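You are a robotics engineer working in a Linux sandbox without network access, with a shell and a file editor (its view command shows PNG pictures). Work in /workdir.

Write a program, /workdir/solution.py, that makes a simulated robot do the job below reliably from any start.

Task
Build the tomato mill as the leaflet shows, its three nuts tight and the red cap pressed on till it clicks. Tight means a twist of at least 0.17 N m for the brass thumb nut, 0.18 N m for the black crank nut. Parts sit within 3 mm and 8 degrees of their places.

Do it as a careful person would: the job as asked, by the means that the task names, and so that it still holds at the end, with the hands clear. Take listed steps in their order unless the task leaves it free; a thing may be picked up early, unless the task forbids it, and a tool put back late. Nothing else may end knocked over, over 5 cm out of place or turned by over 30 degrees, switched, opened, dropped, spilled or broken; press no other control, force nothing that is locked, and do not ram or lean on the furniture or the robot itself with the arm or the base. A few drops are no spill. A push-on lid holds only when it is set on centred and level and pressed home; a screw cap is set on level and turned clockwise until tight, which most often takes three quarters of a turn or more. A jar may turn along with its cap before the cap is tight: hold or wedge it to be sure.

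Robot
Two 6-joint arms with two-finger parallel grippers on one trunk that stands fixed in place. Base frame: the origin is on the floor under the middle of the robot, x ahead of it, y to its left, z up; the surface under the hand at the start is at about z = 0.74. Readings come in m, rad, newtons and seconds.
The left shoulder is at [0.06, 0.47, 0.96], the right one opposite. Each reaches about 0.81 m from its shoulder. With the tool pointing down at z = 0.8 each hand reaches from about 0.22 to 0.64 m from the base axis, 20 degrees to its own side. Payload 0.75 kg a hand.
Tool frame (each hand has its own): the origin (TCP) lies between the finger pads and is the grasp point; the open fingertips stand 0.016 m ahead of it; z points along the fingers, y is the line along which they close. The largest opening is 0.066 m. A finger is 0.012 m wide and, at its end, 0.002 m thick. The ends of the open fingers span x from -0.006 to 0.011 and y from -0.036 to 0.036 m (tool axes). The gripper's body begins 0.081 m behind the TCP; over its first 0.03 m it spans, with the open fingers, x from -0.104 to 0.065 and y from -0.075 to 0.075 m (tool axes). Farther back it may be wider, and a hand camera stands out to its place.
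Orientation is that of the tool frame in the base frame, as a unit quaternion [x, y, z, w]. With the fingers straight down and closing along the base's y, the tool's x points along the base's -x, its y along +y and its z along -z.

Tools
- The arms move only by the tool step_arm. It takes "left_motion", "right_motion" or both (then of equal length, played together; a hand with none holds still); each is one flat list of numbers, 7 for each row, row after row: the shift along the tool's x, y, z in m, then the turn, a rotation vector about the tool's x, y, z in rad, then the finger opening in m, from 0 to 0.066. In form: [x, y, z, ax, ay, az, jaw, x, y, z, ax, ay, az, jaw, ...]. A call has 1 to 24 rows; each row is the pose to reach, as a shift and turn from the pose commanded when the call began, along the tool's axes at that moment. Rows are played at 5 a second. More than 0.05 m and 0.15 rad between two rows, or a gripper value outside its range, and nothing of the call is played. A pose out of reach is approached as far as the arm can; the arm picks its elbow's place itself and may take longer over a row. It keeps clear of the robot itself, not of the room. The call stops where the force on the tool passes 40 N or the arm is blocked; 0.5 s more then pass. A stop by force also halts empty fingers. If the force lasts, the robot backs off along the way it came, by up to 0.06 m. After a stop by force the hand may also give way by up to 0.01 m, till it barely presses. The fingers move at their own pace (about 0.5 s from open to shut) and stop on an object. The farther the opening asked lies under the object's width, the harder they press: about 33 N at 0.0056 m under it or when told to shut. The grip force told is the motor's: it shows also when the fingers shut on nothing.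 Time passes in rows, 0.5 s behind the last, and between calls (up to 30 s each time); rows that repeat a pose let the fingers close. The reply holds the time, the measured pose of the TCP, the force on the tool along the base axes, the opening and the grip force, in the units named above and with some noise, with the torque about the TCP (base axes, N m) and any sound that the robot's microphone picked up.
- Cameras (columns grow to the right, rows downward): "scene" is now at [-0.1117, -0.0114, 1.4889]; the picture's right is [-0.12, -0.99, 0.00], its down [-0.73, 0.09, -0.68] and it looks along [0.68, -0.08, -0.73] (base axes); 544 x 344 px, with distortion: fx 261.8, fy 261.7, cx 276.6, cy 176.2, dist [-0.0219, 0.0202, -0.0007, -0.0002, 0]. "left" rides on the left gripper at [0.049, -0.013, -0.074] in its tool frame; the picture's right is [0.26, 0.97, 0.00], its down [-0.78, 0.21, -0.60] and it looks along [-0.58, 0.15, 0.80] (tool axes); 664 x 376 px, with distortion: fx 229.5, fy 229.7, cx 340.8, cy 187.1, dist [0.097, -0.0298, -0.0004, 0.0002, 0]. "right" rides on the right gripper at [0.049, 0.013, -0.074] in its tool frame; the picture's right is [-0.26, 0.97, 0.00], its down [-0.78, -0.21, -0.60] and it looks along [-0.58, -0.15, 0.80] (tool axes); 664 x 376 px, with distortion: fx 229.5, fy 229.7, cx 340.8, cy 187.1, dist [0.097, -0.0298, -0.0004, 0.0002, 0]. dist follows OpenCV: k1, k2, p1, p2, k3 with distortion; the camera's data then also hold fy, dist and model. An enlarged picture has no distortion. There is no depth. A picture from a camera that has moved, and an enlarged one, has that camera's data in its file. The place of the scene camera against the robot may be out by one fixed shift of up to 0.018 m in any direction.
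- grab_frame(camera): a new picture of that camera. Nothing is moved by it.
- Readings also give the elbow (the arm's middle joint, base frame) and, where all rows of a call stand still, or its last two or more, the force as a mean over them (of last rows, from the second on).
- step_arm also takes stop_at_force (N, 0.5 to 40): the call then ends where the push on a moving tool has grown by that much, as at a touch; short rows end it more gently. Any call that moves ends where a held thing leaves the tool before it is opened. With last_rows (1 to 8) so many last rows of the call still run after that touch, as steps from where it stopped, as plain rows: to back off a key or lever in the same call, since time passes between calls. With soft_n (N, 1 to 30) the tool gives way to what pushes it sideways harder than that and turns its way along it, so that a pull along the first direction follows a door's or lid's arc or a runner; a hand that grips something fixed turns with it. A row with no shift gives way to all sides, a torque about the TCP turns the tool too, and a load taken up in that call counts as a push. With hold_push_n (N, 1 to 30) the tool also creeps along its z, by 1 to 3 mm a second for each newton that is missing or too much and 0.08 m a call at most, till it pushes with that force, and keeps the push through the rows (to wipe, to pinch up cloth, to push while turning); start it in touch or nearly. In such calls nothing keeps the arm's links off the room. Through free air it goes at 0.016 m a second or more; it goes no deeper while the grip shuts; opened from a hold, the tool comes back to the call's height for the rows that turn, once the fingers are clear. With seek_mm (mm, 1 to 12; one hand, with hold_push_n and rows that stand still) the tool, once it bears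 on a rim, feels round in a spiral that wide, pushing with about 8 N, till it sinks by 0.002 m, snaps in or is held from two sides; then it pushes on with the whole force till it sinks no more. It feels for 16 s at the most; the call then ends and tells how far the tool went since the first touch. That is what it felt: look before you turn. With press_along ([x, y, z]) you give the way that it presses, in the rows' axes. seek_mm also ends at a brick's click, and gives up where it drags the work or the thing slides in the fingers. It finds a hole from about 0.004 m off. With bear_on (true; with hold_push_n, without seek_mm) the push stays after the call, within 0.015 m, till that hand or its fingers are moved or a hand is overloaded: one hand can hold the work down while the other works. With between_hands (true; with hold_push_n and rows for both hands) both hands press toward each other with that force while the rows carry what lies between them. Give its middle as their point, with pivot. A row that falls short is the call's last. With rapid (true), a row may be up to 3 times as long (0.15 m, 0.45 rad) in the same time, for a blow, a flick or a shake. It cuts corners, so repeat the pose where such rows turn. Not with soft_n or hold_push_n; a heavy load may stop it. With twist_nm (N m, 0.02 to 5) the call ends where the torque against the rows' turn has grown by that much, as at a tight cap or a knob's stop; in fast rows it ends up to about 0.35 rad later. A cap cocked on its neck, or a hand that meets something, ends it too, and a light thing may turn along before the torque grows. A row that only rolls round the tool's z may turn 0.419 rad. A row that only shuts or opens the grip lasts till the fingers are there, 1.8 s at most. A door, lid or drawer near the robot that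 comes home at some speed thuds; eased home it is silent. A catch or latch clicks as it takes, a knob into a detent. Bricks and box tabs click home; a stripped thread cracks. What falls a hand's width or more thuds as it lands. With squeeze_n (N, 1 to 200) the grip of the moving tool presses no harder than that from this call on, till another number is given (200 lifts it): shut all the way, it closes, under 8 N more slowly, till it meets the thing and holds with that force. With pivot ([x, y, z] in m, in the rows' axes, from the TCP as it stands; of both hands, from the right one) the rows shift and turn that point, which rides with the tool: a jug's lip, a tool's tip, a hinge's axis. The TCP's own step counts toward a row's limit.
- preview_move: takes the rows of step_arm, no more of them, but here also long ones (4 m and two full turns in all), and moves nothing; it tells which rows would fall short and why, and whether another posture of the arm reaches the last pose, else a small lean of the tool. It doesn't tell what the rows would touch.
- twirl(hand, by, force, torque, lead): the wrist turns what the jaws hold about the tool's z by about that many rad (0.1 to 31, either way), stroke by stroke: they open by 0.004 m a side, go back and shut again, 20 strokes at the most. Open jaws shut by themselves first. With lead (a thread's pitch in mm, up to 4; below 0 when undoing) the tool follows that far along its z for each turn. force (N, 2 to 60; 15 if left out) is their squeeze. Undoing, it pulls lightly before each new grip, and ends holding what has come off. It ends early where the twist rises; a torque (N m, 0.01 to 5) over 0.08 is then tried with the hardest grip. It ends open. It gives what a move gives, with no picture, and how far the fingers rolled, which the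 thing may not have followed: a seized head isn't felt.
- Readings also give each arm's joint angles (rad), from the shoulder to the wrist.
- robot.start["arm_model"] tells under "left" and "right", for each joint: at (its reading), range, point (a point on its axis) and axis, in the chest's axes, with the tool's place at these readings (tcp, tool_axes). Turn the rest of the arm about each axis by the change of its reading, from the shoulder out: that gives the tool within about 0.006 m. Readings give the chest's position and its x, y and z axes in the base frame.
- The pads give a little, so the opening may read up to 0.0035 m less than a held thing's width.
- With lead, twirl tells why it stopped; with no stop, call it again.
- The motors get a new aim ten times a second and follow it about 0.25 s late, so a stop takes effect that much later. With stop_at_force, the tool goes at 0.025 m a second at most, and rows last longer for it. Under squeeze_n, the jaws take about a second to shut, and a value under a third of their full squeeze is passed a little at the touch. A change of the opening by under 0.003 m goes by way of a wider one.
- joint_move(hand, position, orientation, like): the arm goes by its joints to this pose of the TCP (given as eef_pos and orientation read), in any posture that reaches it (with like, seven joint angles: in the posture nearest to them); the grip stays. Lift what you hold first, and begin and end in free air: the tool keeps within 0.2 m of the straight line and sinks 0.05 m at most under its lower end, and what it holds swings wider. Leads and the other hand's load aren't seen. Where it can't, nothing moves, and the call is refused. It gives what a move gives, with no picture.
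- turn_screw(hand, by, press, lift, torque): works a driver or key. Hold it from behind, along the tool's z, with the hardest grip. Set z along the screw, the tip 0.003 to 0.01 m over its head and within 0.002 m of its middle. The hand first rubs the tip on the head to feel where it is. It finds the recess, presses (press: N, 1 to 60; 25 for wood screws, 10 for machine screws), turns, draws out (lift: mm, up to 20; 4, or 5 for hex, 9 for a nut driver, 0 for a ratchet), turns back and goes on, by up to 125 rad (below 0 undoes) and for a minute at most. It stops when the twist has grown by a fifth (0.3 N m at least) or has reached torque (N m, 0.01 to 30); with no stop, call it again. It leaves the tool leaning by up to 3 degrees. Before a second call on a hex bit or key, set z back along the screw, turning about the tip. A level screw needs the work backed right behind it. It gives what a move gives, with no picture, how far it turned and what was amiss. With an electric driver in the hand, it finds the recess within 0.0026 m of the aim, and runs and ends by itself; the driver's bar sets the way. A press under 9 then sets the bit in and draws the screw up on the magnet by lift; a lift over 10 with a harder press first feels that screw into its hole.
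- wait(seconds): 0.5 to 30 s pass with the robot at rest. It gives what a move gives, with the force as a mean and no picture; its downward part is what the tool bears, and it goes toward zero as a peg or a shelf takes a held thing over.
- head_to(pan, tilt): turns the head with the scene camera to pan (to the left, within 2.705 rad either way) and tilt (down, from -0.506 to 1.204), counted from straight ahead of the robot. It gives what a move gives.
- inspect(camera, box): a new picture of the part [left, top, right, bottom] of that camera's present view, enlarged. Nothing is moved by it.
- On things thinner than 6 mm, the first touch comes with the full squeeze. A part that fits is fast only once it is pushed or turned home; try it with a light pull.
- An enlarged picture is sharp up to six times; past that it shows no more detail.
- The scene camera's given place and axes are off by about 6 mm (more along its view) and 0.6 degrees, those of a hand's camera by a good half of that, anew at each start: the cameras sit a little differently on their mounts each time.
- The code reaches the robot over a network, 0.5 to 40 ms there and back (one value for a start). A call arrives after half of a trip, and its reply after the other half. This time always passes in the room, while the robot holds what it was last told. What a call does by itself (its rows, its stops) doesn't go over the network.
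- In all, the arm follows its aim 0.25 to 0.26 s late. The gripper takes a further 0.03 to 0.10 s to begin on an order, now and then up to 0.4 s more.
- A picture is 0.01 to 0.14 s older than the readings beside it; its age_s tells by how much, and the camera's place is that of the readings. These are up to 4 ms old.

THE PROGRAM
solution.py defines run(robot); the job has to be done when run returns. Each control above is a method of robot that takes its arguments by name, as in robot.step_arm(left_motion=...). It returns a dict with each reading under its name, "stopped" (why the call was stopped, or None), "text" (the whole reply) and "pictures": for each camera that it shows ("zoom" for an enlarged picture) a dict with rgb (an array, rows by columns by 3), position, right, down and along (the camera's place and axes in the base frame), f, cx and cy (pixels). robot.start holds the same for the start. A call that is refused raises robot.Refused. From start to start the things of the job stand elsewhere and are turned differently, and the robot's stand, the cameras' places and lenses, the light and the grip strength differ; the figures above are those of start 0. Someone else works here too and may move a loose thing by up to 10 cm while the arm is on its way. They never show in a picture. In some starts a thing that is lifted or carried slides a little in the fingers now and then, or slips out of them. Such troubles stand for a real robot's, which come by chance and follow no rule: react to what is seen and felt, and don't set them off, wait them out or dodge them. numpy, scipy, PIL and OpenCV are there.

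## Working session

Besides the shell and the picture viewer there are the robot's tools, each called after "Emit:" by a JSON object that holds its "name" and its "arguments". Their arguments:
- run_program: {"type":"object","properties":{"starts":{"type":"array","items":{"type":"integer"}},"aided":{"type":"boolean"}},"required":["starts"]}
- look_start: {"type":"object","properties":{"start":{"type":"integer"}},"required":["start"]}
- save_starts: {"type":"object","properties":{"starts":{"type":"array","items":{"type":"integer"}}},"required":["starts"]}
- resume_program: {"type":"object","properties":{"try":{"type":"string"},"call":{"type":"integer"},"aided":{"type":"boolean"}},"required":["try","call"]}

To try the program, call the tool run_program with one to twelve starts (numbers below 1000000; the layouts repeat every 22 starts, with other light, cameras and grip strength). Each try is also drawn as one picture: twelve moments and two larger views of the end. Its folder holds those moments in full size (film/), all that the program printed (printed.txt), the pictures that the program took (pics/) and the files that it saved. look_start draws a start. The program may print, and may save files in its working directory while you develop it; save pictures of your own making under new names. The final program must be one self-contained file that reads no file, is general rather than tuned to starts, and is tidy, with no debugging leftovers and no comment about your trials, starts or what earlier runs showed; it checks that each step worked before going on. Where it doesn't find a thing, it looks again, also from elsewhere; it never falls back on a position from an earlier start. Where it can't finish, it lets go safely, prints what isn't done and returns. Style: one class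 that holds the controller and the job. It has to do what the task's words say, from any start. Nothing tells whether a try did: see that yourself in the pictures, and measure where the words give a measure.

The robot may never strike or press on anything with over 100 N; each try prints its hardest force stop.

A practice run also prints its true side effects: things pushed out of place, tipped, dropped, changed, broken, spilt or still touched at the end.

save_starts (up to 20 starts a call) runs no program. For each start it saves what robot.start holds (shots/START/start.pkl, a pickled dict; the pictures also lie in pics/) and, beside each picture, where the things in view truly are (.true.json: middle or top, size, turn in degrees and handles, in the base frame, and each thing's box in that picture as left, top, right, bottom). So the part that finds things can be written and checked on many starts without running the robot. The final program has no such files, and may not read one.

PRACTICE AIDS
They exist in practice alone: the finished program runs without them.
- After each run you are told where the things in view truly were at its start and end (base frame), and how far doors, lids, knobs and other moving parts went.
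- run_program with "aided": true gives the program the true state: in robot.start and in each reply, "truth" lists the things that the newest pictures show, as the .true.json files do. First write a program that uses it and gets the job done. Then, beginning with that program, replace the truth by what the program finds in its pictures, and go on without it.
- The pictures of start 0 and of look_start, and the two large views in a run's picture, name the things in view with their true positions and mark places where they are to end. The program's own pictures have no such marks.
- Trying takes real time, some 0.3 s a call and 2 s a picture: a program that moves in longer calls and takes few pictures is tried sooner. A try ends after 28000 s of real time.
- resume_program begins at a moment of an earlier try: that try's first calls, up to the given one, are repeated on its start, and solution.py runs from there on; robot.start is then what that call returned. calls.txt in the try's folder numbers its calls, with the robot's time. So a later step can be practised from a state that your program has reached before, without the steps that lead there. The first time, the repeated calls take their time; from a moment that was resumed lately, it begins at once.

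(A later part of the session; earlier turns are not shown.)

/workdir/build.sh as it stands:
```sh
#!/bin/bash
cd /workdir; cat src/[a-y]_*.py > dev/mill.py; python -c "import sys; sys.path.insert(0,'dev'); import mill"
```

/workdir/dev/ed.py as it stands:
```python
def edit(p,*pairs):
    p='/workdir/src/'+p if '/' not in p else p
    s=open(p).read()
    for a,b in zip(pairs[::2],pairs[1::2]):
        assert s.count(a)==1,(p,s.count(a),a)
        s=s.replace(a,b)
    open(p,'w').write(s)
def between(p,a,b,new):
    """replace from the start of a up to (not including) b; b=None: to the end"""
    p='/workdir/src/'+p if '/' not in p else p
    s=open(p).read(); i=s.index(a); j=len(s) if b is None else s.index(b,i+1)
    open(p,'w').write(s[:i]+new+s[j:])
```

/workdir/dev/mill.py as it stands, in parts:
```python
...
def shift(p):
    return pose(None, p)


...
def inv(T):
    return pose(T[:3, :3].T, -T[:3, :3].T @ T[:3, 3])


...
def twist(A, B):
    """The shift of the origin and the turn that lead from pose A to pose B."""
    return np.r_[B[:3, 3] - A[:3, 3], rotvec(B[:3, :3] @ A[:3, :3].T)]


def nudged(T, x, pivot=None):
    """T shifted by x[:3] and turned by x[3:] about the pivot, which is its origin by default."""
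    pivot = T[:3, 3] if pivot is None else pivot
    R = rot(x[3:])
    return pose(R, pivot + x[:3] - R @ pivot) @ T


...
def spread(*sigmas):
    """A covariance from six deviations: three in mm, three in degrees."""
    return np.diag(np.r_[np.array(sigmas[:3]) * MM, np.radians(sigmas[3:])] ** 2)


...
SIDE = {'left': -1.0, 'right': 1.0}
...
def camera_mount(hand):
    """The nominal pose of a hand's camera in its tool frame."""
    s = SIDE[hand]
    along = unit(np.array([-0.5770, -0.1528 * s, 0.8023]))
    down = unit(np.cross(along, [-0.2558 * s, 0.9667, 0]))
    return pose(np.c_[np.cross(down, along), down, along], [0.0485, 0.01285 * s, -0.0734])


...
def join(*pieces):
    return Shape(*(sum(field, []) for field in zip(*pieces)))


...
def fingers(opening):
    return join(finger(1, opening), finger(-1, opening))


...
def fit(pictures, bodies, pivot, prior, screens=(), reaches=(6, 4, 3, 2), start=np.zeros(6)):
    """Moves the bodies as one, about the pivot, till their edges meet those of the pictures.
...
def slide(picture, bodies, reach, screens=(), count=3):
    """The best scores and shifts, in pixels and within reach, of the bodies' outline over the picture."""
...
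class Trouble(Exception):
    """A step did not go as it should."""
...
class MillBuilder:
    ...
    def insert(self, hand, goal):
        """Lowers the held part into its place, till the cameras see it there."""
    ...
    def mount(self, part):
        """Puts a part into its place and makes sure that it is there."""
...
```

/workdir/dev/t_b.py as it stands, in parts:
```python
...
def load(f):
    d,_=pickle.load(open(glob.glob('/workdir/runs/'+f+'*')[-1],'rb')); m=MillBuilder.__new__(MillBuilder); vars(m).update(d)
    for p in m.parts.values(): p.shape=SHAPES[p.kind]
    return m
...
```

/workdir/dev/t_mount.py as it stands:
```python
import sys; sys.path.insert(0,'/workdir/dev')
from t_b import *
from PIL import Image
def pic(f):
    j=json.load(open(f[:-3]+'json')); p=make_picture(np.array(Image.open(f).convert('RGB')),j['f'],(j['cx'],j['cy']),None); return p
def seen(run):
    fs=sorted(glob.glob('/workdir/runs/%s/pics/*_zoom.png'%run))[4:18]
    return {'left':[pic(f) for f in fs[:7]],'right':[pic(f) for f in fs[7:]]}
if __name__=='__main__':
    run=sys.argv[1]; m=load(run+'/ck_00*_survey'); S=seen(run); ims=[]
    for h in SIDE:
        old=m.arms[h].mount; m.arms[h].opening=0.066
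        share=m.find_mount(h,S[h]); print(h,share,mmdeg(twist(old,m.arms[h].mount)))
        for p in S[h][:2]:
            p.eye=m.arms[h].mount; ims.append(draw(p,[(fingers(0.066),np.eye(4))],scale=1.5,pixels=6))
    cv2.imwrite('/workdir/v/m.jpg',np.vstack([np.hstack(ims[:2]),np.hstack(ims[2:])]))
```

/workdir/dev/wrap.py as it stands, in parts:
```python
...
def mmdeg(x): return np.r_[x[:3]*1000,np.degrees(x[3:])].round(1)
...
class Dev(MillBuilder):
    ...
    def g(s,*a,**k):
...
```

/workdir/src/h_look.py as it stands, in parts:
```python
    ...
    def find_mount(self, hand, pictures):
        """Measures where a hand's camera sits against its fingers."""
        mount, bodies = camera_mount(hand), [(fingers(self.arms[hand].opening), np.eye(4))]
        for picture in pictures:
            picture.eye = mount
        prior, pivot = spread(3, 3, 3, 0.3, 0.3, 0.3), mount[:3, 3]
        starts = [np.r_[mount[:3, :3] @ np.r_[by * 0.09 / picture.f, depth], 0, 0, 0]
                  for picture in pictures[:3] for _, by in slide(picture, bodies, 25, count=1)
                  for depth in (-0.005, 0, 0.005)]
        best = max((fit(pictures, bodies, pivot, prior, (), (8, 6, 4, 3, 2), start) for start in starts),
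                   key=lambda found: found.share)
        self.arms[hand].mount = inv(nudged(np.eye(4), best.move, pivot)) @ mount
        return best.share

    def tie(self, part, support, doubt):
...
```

View /workdir/v/m.jpg

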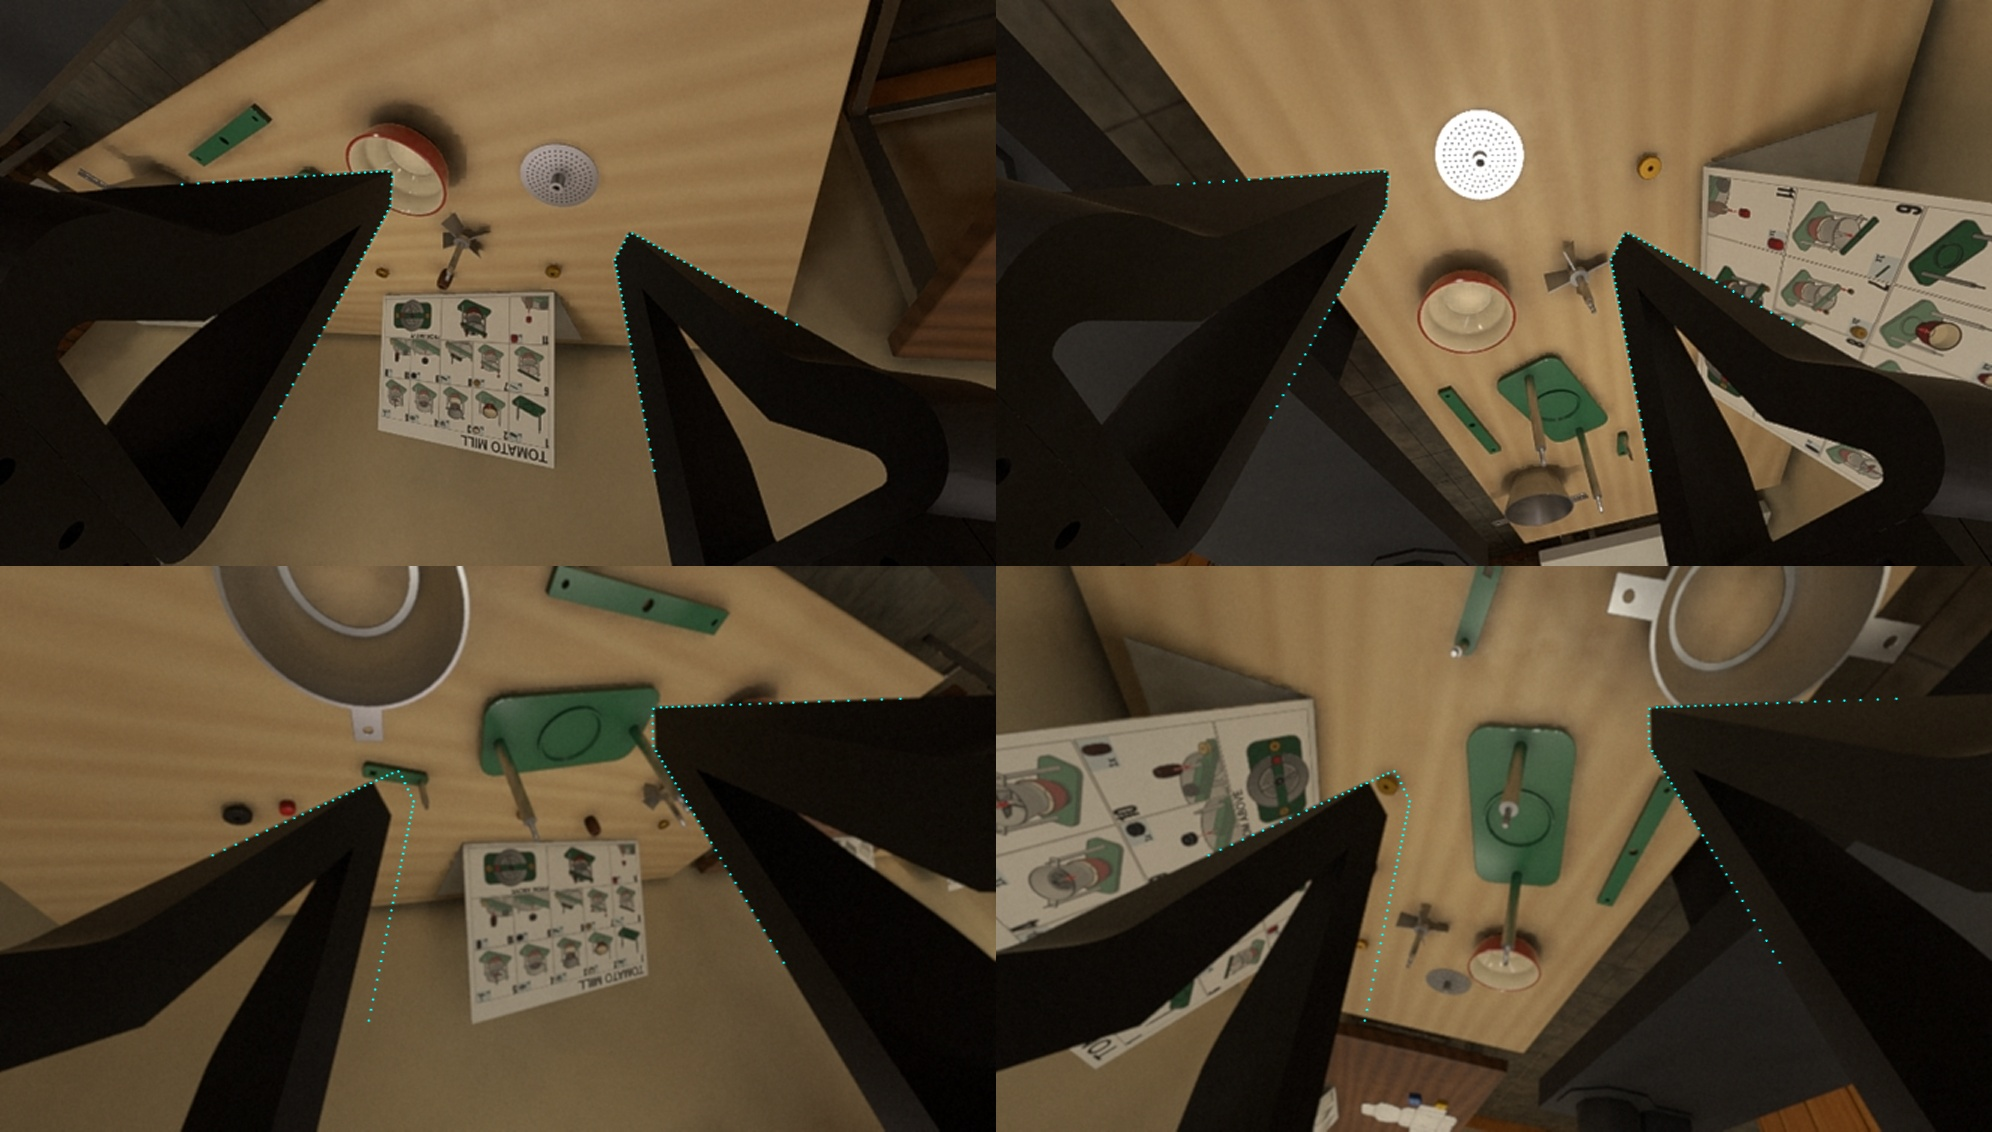

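```bash
cd /workdir; cp -r src /tmp/src_bak10; python - <<'E'
import sys; sys.path.insert(0,'dev')
from ed import *
edit('src/h_look.py','''        mount, bodies = camera_mount(hand), [(fingers(self.arms[hand].opening), np.eye(4))]
        for picture in pictures:
            picture.eye = mount
        prior, pivot = spread(3, 3, 3, 0.3, 0.3, 0.3), mount[:3, 3]
        starts = [np.r_[mount[:3, :3] @ np.r_[by * 0.09 / picture.f, depth], 0, 0, 0]
                  for picture in pictures[:3] for _, by in slide(picture, bodies, 25, count=1)
                  for depth in (-0.005, 0, 0.005)]
        best = max((fit(pictures, bodies, pivot, prior, (), (8, 6, 4, 3, 2), start) for start in starts),
                   key=lambda found: found.share)
        self.arms[hand].mount = inv(nudged(np.eye(4), best.move, pivot)) @ mount
        return best.share
''','''        mount, shape = camera_mount(hand), fingers(self.arms[hand].opening)
        for picture in pictures:
            picture.eye = mount
        prior, pivot, axes = spread(3, 3, 3, 0.3, 0.3, 0.3), mount[:3, 3], mount[:3, :3]
        starts = [(score, np.r_[axes @ np.r_[by * (0.08 + depth) / picture.f, depth], 0, 0, 0])
                  for picture, depth in product(pictures, np.arange(-6, 7) * 0.003)
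                  for score, by in slide(picture, [(shape, shift(depth * axes[:, 2]))], 45, count=1)]
        fits = [fit(pictures, [(shape, np.eye(4))], pivot, prior, (), (12, 8, 6, 4, 3, 2), start)
                for _, start in sorted(starts, key=lambda pair: -pair[0])[:18:2]]
        best = max(fits, key=lambda found: found.share)
        if best.share < 0.85:
            raise Trouble('the %s camera does not make out its fingers' % hand)
        self.arms[hand].mount = inv(nudged(np.eye(4), best.move, pivot)) @ mount
''')
E
./build.sh; cd dev; cat > t_mount2.py <<'E'
from t_mount import *
from multiprocessing import Pool
def one(f):
    run=f.split('/')[3]; m=load(run+'/ck_00*_survey'); S=seen(run); s=run
    for h in SIDE:
        old=m.arms[h].mount; m.arms[h].opening=0.066; got=[]; o=mill.fit
        def spy(*a,**k): got.append(o(*a,**k)); return got[-1]
        mill.fit=spy; t=time.process_time()
        try: m.find_mount(h,S[h])
        except Trouble as e: s+=' FAIL'
        mill.fit=o
        s+=' | %s %s d %s cam %s %.1fs'%(h[0],' '.join('%.2f'%g.share for g in got),mmdeg(twist(old,m.arms[h].mount))[:3],(camera_mount(h)[:3,:3].T@twist(camera_mount(h),m.arms[h].mount)[:3]*1000).round(1),time.process_time()-t)
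    return s
if __name__=='__main__':
    for s in Pool(4).imap(one,sorted(glob.glob('/workdir/runs/0[23][0-9]_start*/ck_00*_survey.pkl'))): print(s)
E
nproc; time OMP_NUM_THREADS=1 python t_mount2.py 2>&1 | cut -c1-260
```

```text
2
021_start0 | l 0.99 0.99 0.99 0.99 0.99 0.93 0.99 0.99 0.99 d [ 0.  0. -0.] cam [-0.2  0.2  0.9] 0.6s | r 0.99 0.99 0.99 0.99 0.99 0.99 0.95 0.93 0.99 d [0. 0. 0.] cam [ 2.4 -1.7 -1.1] 0.7s
021_start18 | l 0.99 0.99 0.99 0.99 0.99 0.99 0.99 0.99 0.99 d [-0.1  0.   0.2] cam [ 3.9 -4.5 -3. ] 0.6s | r 0.99 0.99 0.99 0.99 0.99 0.99 0.99 0.99 0.99 d [-0.1 -0.   0.2] cam [-0.7  2.6  7.9] 0.7s
021_start3 | l 1.00 1.00 1.00 1.00 1.00 1.00 1.00 1.00 1.00 d [ 0.1 -0.  -0.2] cam [ 1.7  1.2 -0.9] 0.6s | r 0.99 0.99 0.99 0.99 0.99 0.99 0.99 0.99 0.99 d [ 0.1  0.  -0.1] cam [-2.8 -3.1 -0.4] 0.7s
021_start5 | l 0.97 0.97 0.96 0.97 0.96 0.97 0.96 0.96 0.97 d [-0. -0.  0.] cam [ 1.5 -1.3  2.4] 0.6s | r 0.99 0.99 0.99 0.99 0.99 0.99 0.99 0.94 0.94 d [ 0. -0. -0.] cam [ 3.4  0.8 -6.4] 0.7s
022_start0 | l 0.99 0.99 0.99 0.99 0.99 0.94 0.99 0.99 0.99 d [ 0. -0.  0.] cam [-0.2  0.2  0.9] 0.7s | r 0.99 0.99 0.99 0.99 0.99 0.99 0.95 0.99 0.99 d [-0. -0.  0.] cam [ 2.4 -1.7 -1.1] 0.7s
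022_start1 | l 1.00 1.00 1.00 1.00 1.00 1.00 1.00 1.00 1.00 d [-0. -0. -0.] cam [ 0.9  1.4 -8.4] 0.6s | r 0.99 0.99 0.99 0.99 0.99 0.99 0.99 0.99 0.99 d [0. 0. 0.] cam [-0.9  4.3 -6.2] 0.6s
022_start12 | l 0.99 0.99 0.99 0.99 0.99 0.99 0.99 0.99 0.99 d [-0.  0. -0.] cam [ 0.5 -3.9 -2.2] 0.6s | r 0.99 0.99 0.99 0.99 0.99 0.99 0.99 0.99 0.99 d [-0. -0. -0.] cam [ 4.4 -1.6 -1.8] 0.6s
022_start18 | l 0.99 0.99 0.99 0.99 0.99 0.99 0.99 0.99 0.99 d [-0.1  0.   0.2] cam [ 3.9 -4.5 -3. ] 0.6s | r 0.99 0.99 0.99 0.99 0.99 0.99 0.99 0.89 0.99 d [-0.1 -0.   0.1] cam [-0.7  2.6  7.9] 0.6s
022_start3 | l 1.00 1.00 1.00 1.00 1.00 1.00 1.00 1.00 1.00 d [ 0.1 -0.  -0.2] cam [ 1.7  1.2 -0.9] 0.6s | r 1.00 1.00 1.00 1.00 1.00 1.00 1.00 1.00 1.00 d [ 0.1  0.  -0.1] cam [-2.8 -3.1 -0.4] 0.6s
022_start6 | l 0.99 0.99 0.99 0.99 0.99 0.99 0.99 0.99 0.99 d [ 0.  0. -0.] cam [-0.9  2.  -3. ] 0.6s | r 0.99 0.99 0.99 0.99 0.99 0.99 0.99 0.99 0.99 d [ 0. -0. -0.] cam [-2.3 -2.8  1. ] 0.6s
023_start1 | l 0.99 0.99 0.99 0.99 0.99 0.99 0.99 0.99 0.99 d [ 0. -0. -0.] cam [ 0.9  1.4 -8.4] 0.6s | r 0.99 0.99 0.99 0.99 0.99 0.99 0.99 0.99 0.99 d [-0. -0. -0.] cam [-0.9  4.3 -6.2] 0.7s
023_start12 | l 0.99 0.99 0.99 0.99 0.99 0.99 0.99 0.99 0.99 d [ 0.  0. -0.] cam [ 0.4 -3.9 -2.2] 0.5s | r 0.99 0.99 0.99 0.99 0.99 0.99 0.99 0.99 0.99 d [-0. -0. -0.] cam [ 4.4 -1.6 -1.8] 0.6s
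023_start6 | l 0.99 0.99 0.99 0.99 0.99 0.99 0.99 0.99 0.99 d [ 0. -0.  0.] cam [-0.9  2.  -3. ] 0.6s | r 0.99 0.99 0.99 0.99 0.99 0.99 0.99 0.99 0.99 d [-0.  0.  0.] cam [-2.3 -2.8  1. ] 0.6s
027_start22 | l 0.99 0.99 0.99 0.99 0.99 0.99 0.99 0.99 0.99 d [ 0.  0. -0.] cam [ 2.3 -0.8  0.4] 0.6s | r 0.99 0.99 0.99 0.99 0.94 0.99 0.99 0.99 0.99 d [0. 0. 0.] cam [ 3.6 -0.6 -5.8] 0.6s
027_start23 | l 1.00 1.00 1.00 1.00 1.00 1.00 1.00 1.00 1.00 d [ 0.1 -0.  -0.2] cam [-3.2  2.7 -6.2] 0.7s | r 0.99 0.99 0.99 0.99 0.99 0.99 0.99 0.99 0.99 d [ 0.1  0.  -0.1] cam [-1.3  1.7  5.7] 0.7s
027_start27 | l 0.98 0.98 0.98 0.98 0.98 0.98 0.98 0.98 0.98 d [ 0.1 -0.  -0.2] cam [ 4.6 -0.2 -3.4] 0.6s | r 0.98 0.98 0.98 0.98 0.98 0.98 0.98 0.98 0.98 d [ 0.1  0.  -0.2] cam [-0.8 -3.7 -3.9] 0.6s
027_start28 | l 0.99 0.99 0.99 0.99 0.99 0.99 0.99 0.99 0.99 d [ 0.1 -0.  -0.2] cam [1.5 2.3 3.6] 0.7s | r 0.99 0.99 0.99 0.99 0.99 0.99 0.99 0.92 0.99 d [ 0.1  0.  -0.2] cam [-5.  -0.   0.8] 0.7s
027_start34 | l 1.00 1.00 1.00 1.00 1.00 1.00 1.00 1.00 1.00 d [-0.1  0.   0.2] cam [-2.2 -4.3 -3.9] 0.8s | r 1.00 1.00 1.00 1.00 1.00 1.00 1.00 1.00 1.00 d [-0.1 -0.   0.2] cam [-2.5  0.3 -1.1] 0.6s
027_start38 | l 1.00 1.00 1.00 1.00 0.94 1.00 1.00 0.94 1.00 d [ 0.1 -0.  -0.2] cam [-0.2  0.6 -4. ] 0.7s | r 0.99 0.99 0.99 0.99 0.99 0.99 0.99 0.99 0.95 d [ 0.1  0.  -0.2] cam [0.5 3.1 2. ] 0.7s
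028_start22 | l 0.99 0.99 0.99 0.99 0.99 0.99 0.99 0.99 0.99 d [-0. -0. -0.] cam [ 2.3 -0.8  0.4] 0.7s | r 0.99 0.99 0.99 0.99 0.99 0.99 0.99 0.99 0.94 d [ 0. -0.  0.] cam [ 3.6 -0.6 -5.9] 0.6s
028_start23 | l 1.00 1.00 1.00 1.00 0.94 1.00 1.00 1.00 1.00 d [ 0.1 -0.  -0.2] cam [-3.2  2.7 -6.2] 0.6s | r 1.00 1.00 1.00 1.00 1.00 1.00 1.00 1.00 1.00 d [ 0.1  0.  -0.1] cam [-1.4  1.7  5.7] 0.6s
028_start27 | l 0.99 0.99 0.99 0.99 0.99 0.99 0.99 0.99 0.99 d [ 0.1 -0.  -0.2] cam [ 4.6 -0.2 -3.4] 0.6s | r 0.98 0.98 0.98 0.98 0.98 0.98 0.98 0.98 0.98 d [ 0.1  0.  -0.2] cam [-0.8 -3.7 -3.9] 0.6s
028_start28 | l 0.99 0.99 0.99 0.99 0.99 0.99 0.99 0.99 0.99 d [ 0.1 -0.  -0.2] cam [1.5 2.3 3.6] 0.6s | r 0.99 0.99 0.99 0.99 0.99 0.99 0.99 0.92 0.99 d [ 0.1  0.  -0.2] cam [-5.  -0.   0.8] 0.6s
028_start34 | l 1.00 1.00 1.00 1.00 1.00 1.00 1.00 1.00 1.00 d [-0.1  0.   0.2] cam [-2.2 -4.3 -3.9] 0.5s | r 1.00 1.00 1.00 1.00 1.00 1.00 1.00 1.00 1.00 d [-0.1 -0.   0.2] cam [-2.5  0.3 -1.1] 0.5s
028_start38 | l 0.99 0.99 0.99 0.99 0.94 0.99 0.99 0.99 0.94 d [ 0.1 -0.  -0.2] cam [-0.2  0.6 -4. ] 0.7s | r 0.99 0.99 0.99 0.99 0.99 0.95 0.99 0.99 0.95 d [ 0.1  0.  -0.2] cam [0.5 3.1 2. ] 0.6s
029_start13 | l 0.99 0.99 0.99 0.99 0.99 0.99 0.99 0.99 0.99 d [ 0.1 -0.  -0.2] cam [ 0.  -2.4 -4.4] 0.7s | r 1.00 1.00 1.00 1.00 1.00 0.91 1.00 1.00 1.00 d [ 0.1  0.  -0.2] cam [0.7 1.4 1.5] 0.6s
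029_start34 | l 1.00 1.00 1.00 1.00 1.00 1.00 1.00 1.00 1.00 d [-0.1  0.   0.2] cam [-2.2 -4.3 -3.9] 0.7s | r 0.99 0.99 0.99 0.99 0.99 0.99 0.99 0.99 0.99 d [-0.1 -0.   0.2] cam [-2.5  0.3 -1.1] 0.6s
030_start13 | l 0.99 0.99 0.99 0.99 0.99 0.99 0.99 0.99 0.99 d [ 0.1 -0.  -0.2] cam [ 0.  -2.4 -4.4] 0.6s | r 0.99 0.99 0.99 0.99 0.99 0.91 0.99 0.99 0.99 d [ 0.1  0.  -0.1] cam [0.7 1.4 1.5] 0.6s
030_start34 | l 1.00 1.00 1.00 1.00 1.00 1.00 1.00 1.00 1.00 d [-0.1  0.   0.2] cam [-2.2 -4.3 -3.9] 0.6s | r 0.99 0.99 0.99 0.99 0.99 0.99 0.99 0.99 0.99 d [-0.1 -0.   0.2] cam [-2.5  0.3 -1.1] 0.7s
031_start17 | l 0.98 0.98 0.98 0.98 0.98 0.93 0.98 0.98 0.93 d [ 0.1 -0.  -0.1] cam [-4.5 -1.7  2.6] 0.6s | r 0.97 0.97 0.97 0.97 0.97 0.97 0.97 0.97 0.97 d [ 0.1  0.  -0.2] cam [ 2.2  0.1 -3.1] 0.7s
031_start19 | l 0.96 0.96 0.96 0.96 0.96 0.96 0.96 0.96 0.96 d [ 0.1 -0.  -0.2] cam [ 0.1  0.5 -4.2] 0.6s | r 0.99 0.99 0.99 0.99 0.92 0.99 0.99 0.99 0.89 d [ 0.1  0.  -0.2] cam [-0.1  1.5 -2.8] 0.7s
031_start24 | l 0.99 0.99 0.99 0.99 0.99 0.99 0.99 0.99 0.99 d [0. 0. 0.] cam [ 4.2 -1.9  2.1] 0.6s | r 0.93 0.99 0.99 0.99 0.99 0.99 0.93 0.99 0.99 d [-0.  0. -0.] cam [ 3.8  1.  -0.7] 0.7s
031_start25 | l 0.99 0.99 0.99 0.99 0.99 0.99 0.99 0.99 0.99 d [ 0.1 -0.  -0.2] cam [-1.1 -0.8 -1.3] 0.6s | r 0.99 0.99 0.99 0.99 0.99 0.99 0.99 0.93 0.99 d [ 0.1  0.  -0.2] cam [-0.  -2.6  0.9] 0.8s
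031_start26 | l 1.00 1.00 1.00 1.00 1.00 1.00 1.00 1.00 1.00 d [-0. -0. -0.] cam [-1.3  1.3 -5.5] 0.6s | r 0.99 0.99 0.99 0.99 0.99 0.99 0.99 0.99 0.99 d [-0.  0. -0.] cam [ 1.3 -0.2  2.9] 0.7s
031_start29 | l 0.99 0.99 0.99 0.99 0.99 0.99 0.99 0.99 0.99 d [-0.1  0.   0.2] cam [ 0.7 -2.  -3.4] 0.7s | r 0.97 0.96 0.97 0.97 0.96 0.97 0.88 0.96 0.96 d [-0.1 -0.   0.1] cam [ 2.9 -2.7  6.5] 0.7s
031_start30 | l 0.99 0.99 0.99 0.99 0.99 0.99 0.99 0.99 0.99 d [-0.1  0.   0.2] cam [-1.3  1.7  3.7] 0.7s | r 0.99 0.99 0.99 0.99 0.99 0.99 0.99 0.99 0.99 d [-0.1 -0.   0.2] cam [ 3.1 -1.   0.7] 0.7s
031_start31 | l 0.99 0.99 0.99 0.99 0.99 0.99 0.99 0.92 0.99 d [-0. -0. -0.] cam [ 2.4  3.6 -2.8] 0.7s | r 0.98 0.98 0.98 0.98 0.98 0.98 0.98 0.98 0.87 d [-0.  0.  0.] cam [-2.6 -0.1 -0.5] 0.6s
031_start32 | l 0.99 0.99 0.99 0.99 0.99 0.99 0.99 0.99 0.99 d [ 0. -0. -0.] cam [-0.8  0.2  4.1] 0.7s | r 0.99 0.99 0.99 0.99 0.99 0.99 0.99 0.99 0.91 d [ 0. -0.  0.] cam [-0.4 -0.8  2.5] 0.6s
031_start33 | l 0.99 0.99 0.99 0.99 0.99 0.99 0.99 0.99 0.99 d [ 0. -0.  0.] cam [1.3 1.1 6.4] 0.7s | r 0.99 0.99 0.99 0.99 0.99 0.99 0.99 0.99 0.99 d [-0. -0. -0.] cam [-1.5 -0.8 -3.1] 0.6s
031_start35 | l 0.99 0.99 0.99 0.99 0.99 0.99 0.99 0.99 0.99 d [-0. -0.  0.] cam [ 0.1  0.9 -2.5] 0.6s | r 0.99 0.99 0.99 0.99 0.99 0.99 0.92 0.92 0.92 d [0. 0. 0.] cam [ 3.6 -0.4 -0.7] 0.6s
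031_start36 | l 0.99 0.99 0.99 0.99 0.99 0.99 0.99 0.99 0.99 d [ 0. -0.  0.] cam [0.4 4.4 3.1] 0.7s | r 0.99 0.99 0.99 0.99 0.99 0.99 0.99 0.99 0.92 d [ 0. -0.  0.] cam [-1.5 -0.3 -5.4] 0.6s
036_start20 | l 0.99 0.99 0.99 0.99 0.99 0.99 0.99 0.99 0.99 d [ 0.1 -0.  -0.2] cam [2.1 0.6 4.4] 0.6s | r 0.99 0.99 0.94 0.94 0.94 0.99 0.99 0.99 0.94 d [ 0.1  0.  -0.2] cam [ 3.8 -0.  -7.3] 0.6s
036_start21 | l 1.00 1.00 1.00 1.00 1.00 1.00 1.00 1.00 0.92 d [ 0.  0. -0.] cam [1.9 1.4 3.2] 0.6s | r 0.98 0.98 0.98 0.98 0.98 0.98 0.98 0.98 0.98 d [ 0. -0.  0.] cam [ 1.  -2.5 -0.1] 0.7s
036_start37 | l 0.98 0.98 0.98 0.98 0.98 0.98 0.98 0.90 0.98 d [ 0.1 -0.  -0.2] cam [ 4.5  3.5 -2.1] 0.6s | r 1.00 1.00 1.00 1.00 1.00 1.00 1.00 0.93 1.00 d [ 0.1  0.  -0.2] cam [ 1.1 -2.9 -0.9] 0.6s
036_start40 | l 0.99 0.99 0.99 0.99 0.99 0.99 0.99 0.99 0.99 d [ 0.1 -0.  -0.2] cam [-0.5 -0.6  2.4] 0.6s | r 0.99 0.99 0.99 0.99 0.99 0.99 0.90 0.90 0.99 d [ 0.1  0.  -0.2] cam [-0.2  2.8  7.5] 0.6s
036_start44 | l 1.00 1.00 1.00 1.00 1.00 1.00 1.00 1.00 0.92 d [ 0.  0. -0.] cam [ 2.4  1.  -2.4] 0.6s | r 0.99 0.99 0.99 0.99 0.99 0.99 0.99 0.99 0.94 d [ 0. -0.  0.] cam [ 1.4 -1.3 -3.5] 0.7s
036_start45 | l 1.00 1.00 1.00 1.00 1.00 1.00 1.00 1.00 1.00 d [-0.1  0.   0.2] cam [ 1.   1.2 -1.4] 0.6s | r 0.98 0.98 0.98 0.98 0.98 0.98 0.98 0.98 0.98 d [-3.2  3.4 11.1] cam [ 0.4  2.5 14.4] 0.7s
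036_start49 | l 0.99 0.99 0.99 0.99 0.94 0.99 0.99 0.94 0.99 d [ 0.  0. -0.] cam [-5.7  1.3  0.4] 0.7s | r 0.98 0.98 0.98 0.98 0.98 0.98 0.98 0.98 0.98 d [-0. -0. -0.] cam [2.9 1.4 5. ] 0.7s
036_start50 | l 0.99 0.99 0.99 0.99 0.99 0.99 0.99 0.99 0.99 d [ 0. -0.  0.] cam [-0.7 -1.  -0.5] 0.6s | r 1.00 1.00 1.00 1.00 1.00 1.00 1.00 0.93 0.93 d [-0. -0. -0.] cam [-3.1  0.4  2.7] 0.7s
036_start54 | l 0.99 0.99 0.99 0.99 0.99 0.99 0.93 0.99 0.99 d [0. 0. 0.] cam [-1.8  1.8  0.1] 0.6s | r 1.00 1.00 1.00 1.00 1.00 1.00 1.00 0.94 1.00 d [-0. -0. -0.] cam [ 0.2  1.1 -1.4] 0.6s
036_start56 | l 1.00 1.00 1.00 1.00 1.00 0.97 1.00 1.00 1.00 d [-0.  0. -0.] cam [-5.1 -1.  -2. ] 0.6s | r 1.00 1.00 1.00 1.00 1.00 1.00 1.00 1.00 1.00 d [-0.  0.  0.] cam [-2.3  0.7  1.6] 0.6s
036_start57 | l 1.00 1.00 1.00 1.00 1.00 1.00 1.00 1.00 1.00 d [-0.1  0.   0.2] cam [-0.3 -0.1  3.1] 0.5s | r 0.99 0.99 0.99 0.99 0.99 0.99 0.99 0.99 0.92 d [-0.1 -0.   0.2] cam [-0.4  2.3 -3.8] 0.6s
036_start60 | l 1.00 1.00 1.00 1.00 1.00 1.00 1.00 1.00 1.00 d [ 0.1 -0.  -0.2] cam [-1.9  1.  -1.5] 0.5s | r 0.99 0.99 0.99 0.99 0.99 0.99 0.99 0.95 0.99 d [ 0.1  0.  -0.2] cam [-0.1  2.4 -4.5] 0.6s
real	0m45.463s
user	1m21.387s
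sys	0m0.971s
```

```bash
cd /workdir; cat runs/036_start37/printed.txt | head -20; grep -n "hopper" runs/036_start37/log.txt | head -5; awk '/mount hopper/{f=1} f' runs/036_start37/log.txt | head -90 | cut -c1-420
```

```text
Trouble: the hopper does not sit in its place
Trouble: the hopper does not sit in its place
Trouble: the hopper does not sit in its place
Trouble: the hopper does not sit in its place
Trouble: the hopper does not sit in its place
Trouble('the hopper does not sit in its place')
undone ['hopper', 'sieve', 'rotor', 'bridge', 'first brass nut', 'second brass nut', 'crank', 'black nut', 'grip', 'cap', 'last turn of the crank']
8:  74  110.8       see l stand 0.90/183 -0.8 1.2 0.8 0.1 -0.2 -0.1; hopper 0.74/152 0.7 -2.8 -0.9 0.3 -0 0.1; bridge 1.00/216 ; rotor 0.57/14 ; brass 0.55/38 0.1 -1.5 -1.2 0 -0.1 -0
102: 321  406.0 mount hopper
103: 321  406.0   fetch hopper
104: 321  406.0     pick hopper right G(tilt 0.00)
105: 327  418.9       see r hopper*0 0.85/376 
 321  406.0 mount hopper
 321  406.0   fetch hopper
 321  406.0     pick hopper right G(tilt 0.00)
 327  418.9       see r hopper*0 0.85/376 
 329  421.6       see r hopper 0.82/336 ; crank 0.85/80 
 331  423.0       see r hopper 0.83/386 
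 331  423.0       settle 1 [ 0.9  0.7  0.7 -0.3 -0.4  0. ]
 332  425.0       settle 0 [-0.4 -0.6  0.1  0.  -0.2 -0.1]
 335  428.4       see r hopper*0 0.84/289 0.1 1.5 -1.7 0 -1.3 2.5
 335  428.4   -> T(0.1 right G(tilt 0.00))
 335  428.4   approach right [ 0. -0.  0.]
 338  437.6     sync [  0.  -0.  14.  -8. -12.  -1.]
 340  438.7     see s stand 0.90/223 -1.5 0.4 2.2 0.1 0 0.2; bowl 0.83/88 
 343  443.8     see l stand 0.81/331 1.1 -0.2 0.6 -0 -0.1 -0; bowl 0.93/200 
 344  443.8     see r stand 0.96/57 -0.4 -1.3 1.2 -0.1 -0.1 -0.2; bowl 0.91/122 -0.2 1.3 -1.2 -0 -0 -0
 345  443.8     see r hopper*1 0.78/281 1.9 -1.5 -4.8 -1.6 -0.3 -0.5; stand 0.98/55 ; bowl 0.93/125 0.3 0.5 -0.9 -0 0 -0
 346  443.8     see s stand 0.91/177 ; bowl 0.82/87 ; hopper*0 0.77/192 0.1 -0.3 0.8 0.2 0 0
 347  443.8     see l stand 0.88/188 ; bowl 0.93/169 ; hopper*0 0.81/361 -0.8 -0.8 -0.6 -0.2 -0.1 0.5
 347  443.8     seen off [ 1.6 -3.4 52.4] tilt 2.0 yaw 0.6 F [ 2.2  0.5 -1.4] w 2.2
 347  443.8   -> .
 347  443.8   insert right .
 349  448.6     see r hopper*0 0.80/281 ; stand 0.98/53 ; bowl 0.96/125 
 350  448.6     see s stand 0.86/169 -1.1 0.1 1.5 0.1 -0 0.1; bowl 0.78/67 0.4 -0.2 -0.8 0 0 0; hopper*0 0.80/208 
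 351  448.6     see l stand 0.81/232 ; bowl 0.93/161 0.4 0.5 0.8 -0.1 0.1 -0; hopper*0 0.73/429 
 351  448.6     seen off [-1.1  0.2 27.7] tilt 0.2 yaw 0.7 F [ 0.1 -0.3  0.2] w 2.2
 352  452.0     settle 1 [-0.2 -0.1 -0.  -0.2 -0.1  0.1]
 376  475.9     sink off [-0.5 -1.1 26.8] tilt 0.3 yaw -0.4 F [-1.5 -3.  -1.4] w 2.2 :: v-0.1,-0.4,25.9|-1 v-0.8,0.7,25.5|-2 -0.6,0.7,25.4|-2 -0.6,-0.3,24.9|-2 -0.1,0.3,25.3|-1 0.3,0.1,25.3|-1 0.2,-0.9,24.9|-1 v0.1,-1.5,23.5|-2 v0.1,-1.7,22.1|-1 v0.6,-1.6,22.3|-1 v0.1,-1.6,21.1|-1 v0.1,-1.0,20.8|-0 v-0.1,-0.7,19.0|0 v0.3,0.8,17.1|-0 v0.0,0.3,13.0|-1 v0.4,1.0,11.6|0 v0.1,-0.1,8.1|-0 v0.2,-0.1,4.6|-0 v0.3,0.4,2.6|1 v0.
 377  475.9     see r hopper*0 0.75/281 ; stand 1.00/50 ; bowl 0.85/71 
 378  475.9     see s stand 0.97/175 -1 0.1 1.7 -0 -0 -0.1; hopper*0 0.84/189 
 379  475.9     see l stand 0.81/278 ; bowl 0.92/119 ; hopper*0 0.75/473 
 379  475.9     seen off [-0.   0.2 -3.4] tilt 1.3 yaw -0.2 F [1.3 0.7 0.3] w 2.2
 386  483.4   see r stand 0.59/81 -1 -0.8 0.4 -0.1 0.1 0; bowl 0.65/86 ; NO hopper 0.26/355 0.6 -0.4 -1.3 0.6 0 0; hopper*0 0.84/337 0.2 0.5 -0.8 -0.1 -0.2 -0
 386  483.4   NOT SITS hopper off [ -0.5  -1.5 -24.7] tilt 2.1 yaw -8.8
 386  483.4   TROUBLE Trouble the hopper does not sit in its place
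 386  483.4 back_off left
 389  488.0 back_off right
 393  490.2 see s stand 0.94/199 -0.9 0.3 1.6 0.1 0 0.3; hopper 0.75/154 -0.8 0 1.2 0 0.1 0.1
 393  490.2 mount hopper
 393  490.2   fetch hopper
 393  490.2     pick hopper right G(tilt 0.00)
 399  498.1       see r hopper 0.84/363 
 401  500.4       see r stand 0.79/103 ; hopper 0.84/329 ; bowl 0.91/65 ; sieve 0.67/15 ; rotor 0.87/23 1.2 -0 0.2 -0 -0.1 -0; cap 0.88/16 3.1 1.8 -1.8 0 -0 0
 403  501.9       see r hopper 0.84/385 
 403  501.9       settle 1 [-0.4  1.   1.1  0.2 -0.4  0. ]
 405  505.3       settle 1 [-0.5 -0.6 -0.6 -0.2 -0.2 -0.2]
 408  509.3       see r hopper*1 0.77/281 -0.2 -4.1 -2 2.2 2 -2.1
 408  509.3   -> T(0.1 right G(tilt 0.00))
 408  509.3   approach right [0. 0. 0.]
 412  513.0     see s stand 0.92/227 -0.9 0.1 1.6 -0 -0.1 0.1; bowl 0.75/138 -0.3 0 -1.2 0 -0 -0
 415  518.3     see l stand 0.82/321 0.8 0.2 0.3 0.1 -0 0.1; bowl 0.93/200 -0.3 0.4 0.8 -0.1 0.1 -0.1
 416  518.3     see r stand 0.96/53 -0.4 -0.4 1 0 -0 -0.2; bowl 0.93/130 -0.8 0.6 -0.6 0.1 0 -0
 417  518.3     see r hopper*0 0.79/278 ; stand 0.98/53 ; bowl 0.95/130 
 418  518.3     see s stand 0.91/174 ; bowl 0.77/119 0.1 -0.1 -1.2 0 -0 -0; hopper*0 0.77/213 0.1 -0.3 0.9 0.2 0.1 -0
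 419  518.3     see l stand 0.89/189 ; bowl 0.94/161 -0.1 0.8 0.9 -0 0.1 -0; hopper*0 0.78/391 -0.9 -0.6 0.6 -0.2 -0.1 -0.5
 419  518.3     seen off [-0.3  0.4 61. ] tilt 0.2 yaw -0.1 F [-0.5  1.3 -3.9] w 2.2
 419  518.3   -> .
 419  518.3   insert right .
 421  523.7     see r hopper*0 0.80/281 ; stand 0.91/53 ; bowl 0.94/133 
 422  523.7     see s stand 0.89/158 ; bowl 0.87/53 0.4 -0.2 -1.6 0 -0 0; hopper*0 0.79/220 
 423  523.7     see l stand 0.80/218 ; bowl 0.91/162 ; hopper*0 0.75/437 -0.3 -0.3 -0.9 0.1 -0.2 0.2
 423  523.7     seen off [-0.3 -0.2 28.2] tilt 0.2 yaw -0.1 F [ 0.6  0.1 -0.3] w 2.2
 423  523.7     settle 0 [-0.2 -0.1 -1.2 -0.1  0.1 -0.1]
 439  539.8     sink off [ 0.5 -0.7 23.8] tilt 0.2 yaw -0.4 F [ 0.   0.8 -0.3] w 2.2 :: -0.1,-0.6,23.5|-1 v-0.2,-1.6,21.6|-1 v-0.1,-1.8,20.1|-1 v-0.3,-1.7,19.5|-1 v-0.3,-1.1,19.5|-0 v-0.4,-0.7,18.9|0 v-0.2,0.4,15.6|-0 v-0.4,0.2,12.7|1 v-0.3,0.3,9.5|1 v-0.3,0.0,6.3|0 v-0.0,0.7,3.0|0 v-0.0,0.6,0.8|0 v-0.1,0.5,-1.2|0 v-0.2,0.8,-3.0|-1 :: off [-0.2  0.8 -3. ] tilt 0.7 yaw 0.2 F [ 0.6  0.  -0.6] w 2.2
 440  539.8     see r hopper*0 0.79/282 ; stand 0.96/48 ; bowl 0.94/82 
 441  539.8     see s stand 0.96/173 -0.3 -0.1 1.3 -0.1 -0.1 0; bowl 0.90/21 ; hopper*0 0.82/213 
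 442  539.8     see l stand 0.83/281 ; bowl 0.96/117 ; hopper*0 0.76/470 
 442  539.8     seen off [-0.4  0.8 -3.3] tilt 0.7 yaw 0.2 F [ 0.6  0.  -0.6] w 2.2
 449  547.4   see r stand 0.73/60 ; bowl 0.70/92 ; NO hopper 0.26/342 -0.5 -2 -0.3 0.9 -0.1 -0; hopper*0 0.86/342 
 449  547.4   NOT SITS hopper off [ -0.6  -1.4 -24.8] tilt 1.7 yaw -4.4
 449  547.4   TROUBLE Trouble the hopper does not sit in its place
 449  547.4 back_off left
 452  551.9 back_off right
 456  554.1 see s stand 0.97/179 -0.5 0.3 1.1 0.1 0 0.4; hopper 0.75/190 -0.9 0.1 1.2 0 0.1 0
 456  554.1 mount hopper
 456  554.1   fetch hopper
 456  554.1     pick hopper right G(tilt 0.00)
 462  561.7       see r hopper 0.85/373 
 464  563.9       see r stand 0.93/67 ; hopper 0.87/336 ; bridge 0.69/26 ; bowl 0.91/65 0.6 0.9 -1.2 -0 -0.1 -0; sieve 0.68/31 ; cap 0.88/16 3.2 2 -1.9 0 -0 0
 466  565.3       see r hopper 0.84/383 
 466  565.3       settle 1 [ 0.2  0.2  0.6 -0.1  0.2 -0. ]
 467  567.2       settle 0 [-0.5  0.  -0.7 -0.2  0.1  0.4]
 470  571.3       see r hopper*1 0.75/281 0.8 -4.6 -0.8 3.9 1.8 -3.2
 470  571.3   -> T(0.1 right G(tilt 0.00))
 470  571.3   approach right [0. 0. 0.]
 474  574.9     see s stand 0.92/225 ; bowl 0.84/108 1.2 -0.2 -1.9 0 0 -0
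 477  580.2     see l stand 0.82/332 ; bowl 0.96/208 
 478  580.2     see r stand 0.98/53 ; bowl 0.96/132 
 479  580.2     see r hopper*0 0.79/281 ; stand 0.98/53 ; bowl 0.96/132 
 480  580.2     see s stand 0.90/176 ; bowl 0.81/100 1.1 -0.2 -1.8 0 0 -0; hopper*0 0.77/209 
 481  580.2     see l stand 0.86/185 ; bowl 0.92/166 0.2 0.8 0.4 -0 0.1 -0; hopper*0 0.77/388 -0.6 -0.8 0.1 -0.2 -0.1 2.1
```

```bash
cd /workdir; python - <<'E'
import cv2,glob,numpy as np
fs=[glob.glob('runs/036_start37/ov/%04d_*'%n)[0] for n in (349,350,351,377,378,379)]
ims=[cv2.resize(cv2.imread(f),(900,520)) for f in fs]
cv2.imwrite('v/m.jpg',np.vstack([np.hstack(ims[i:i+2]) for i in (0,2,4)]))
print(fs)
E
```

```text
['runs/036_start37/ov/0349_right.jpg', 'runs/036_start37/ov/0350_scene.jpg', 'runs/036_start37/ov/0351_left.jpg', 'runs/036_start37/ov/0377_right.jpg', 'runs/036_start37/ov/0378_scene.jpg', 'runs/036_start37/ov/0379_left.jpg']
```

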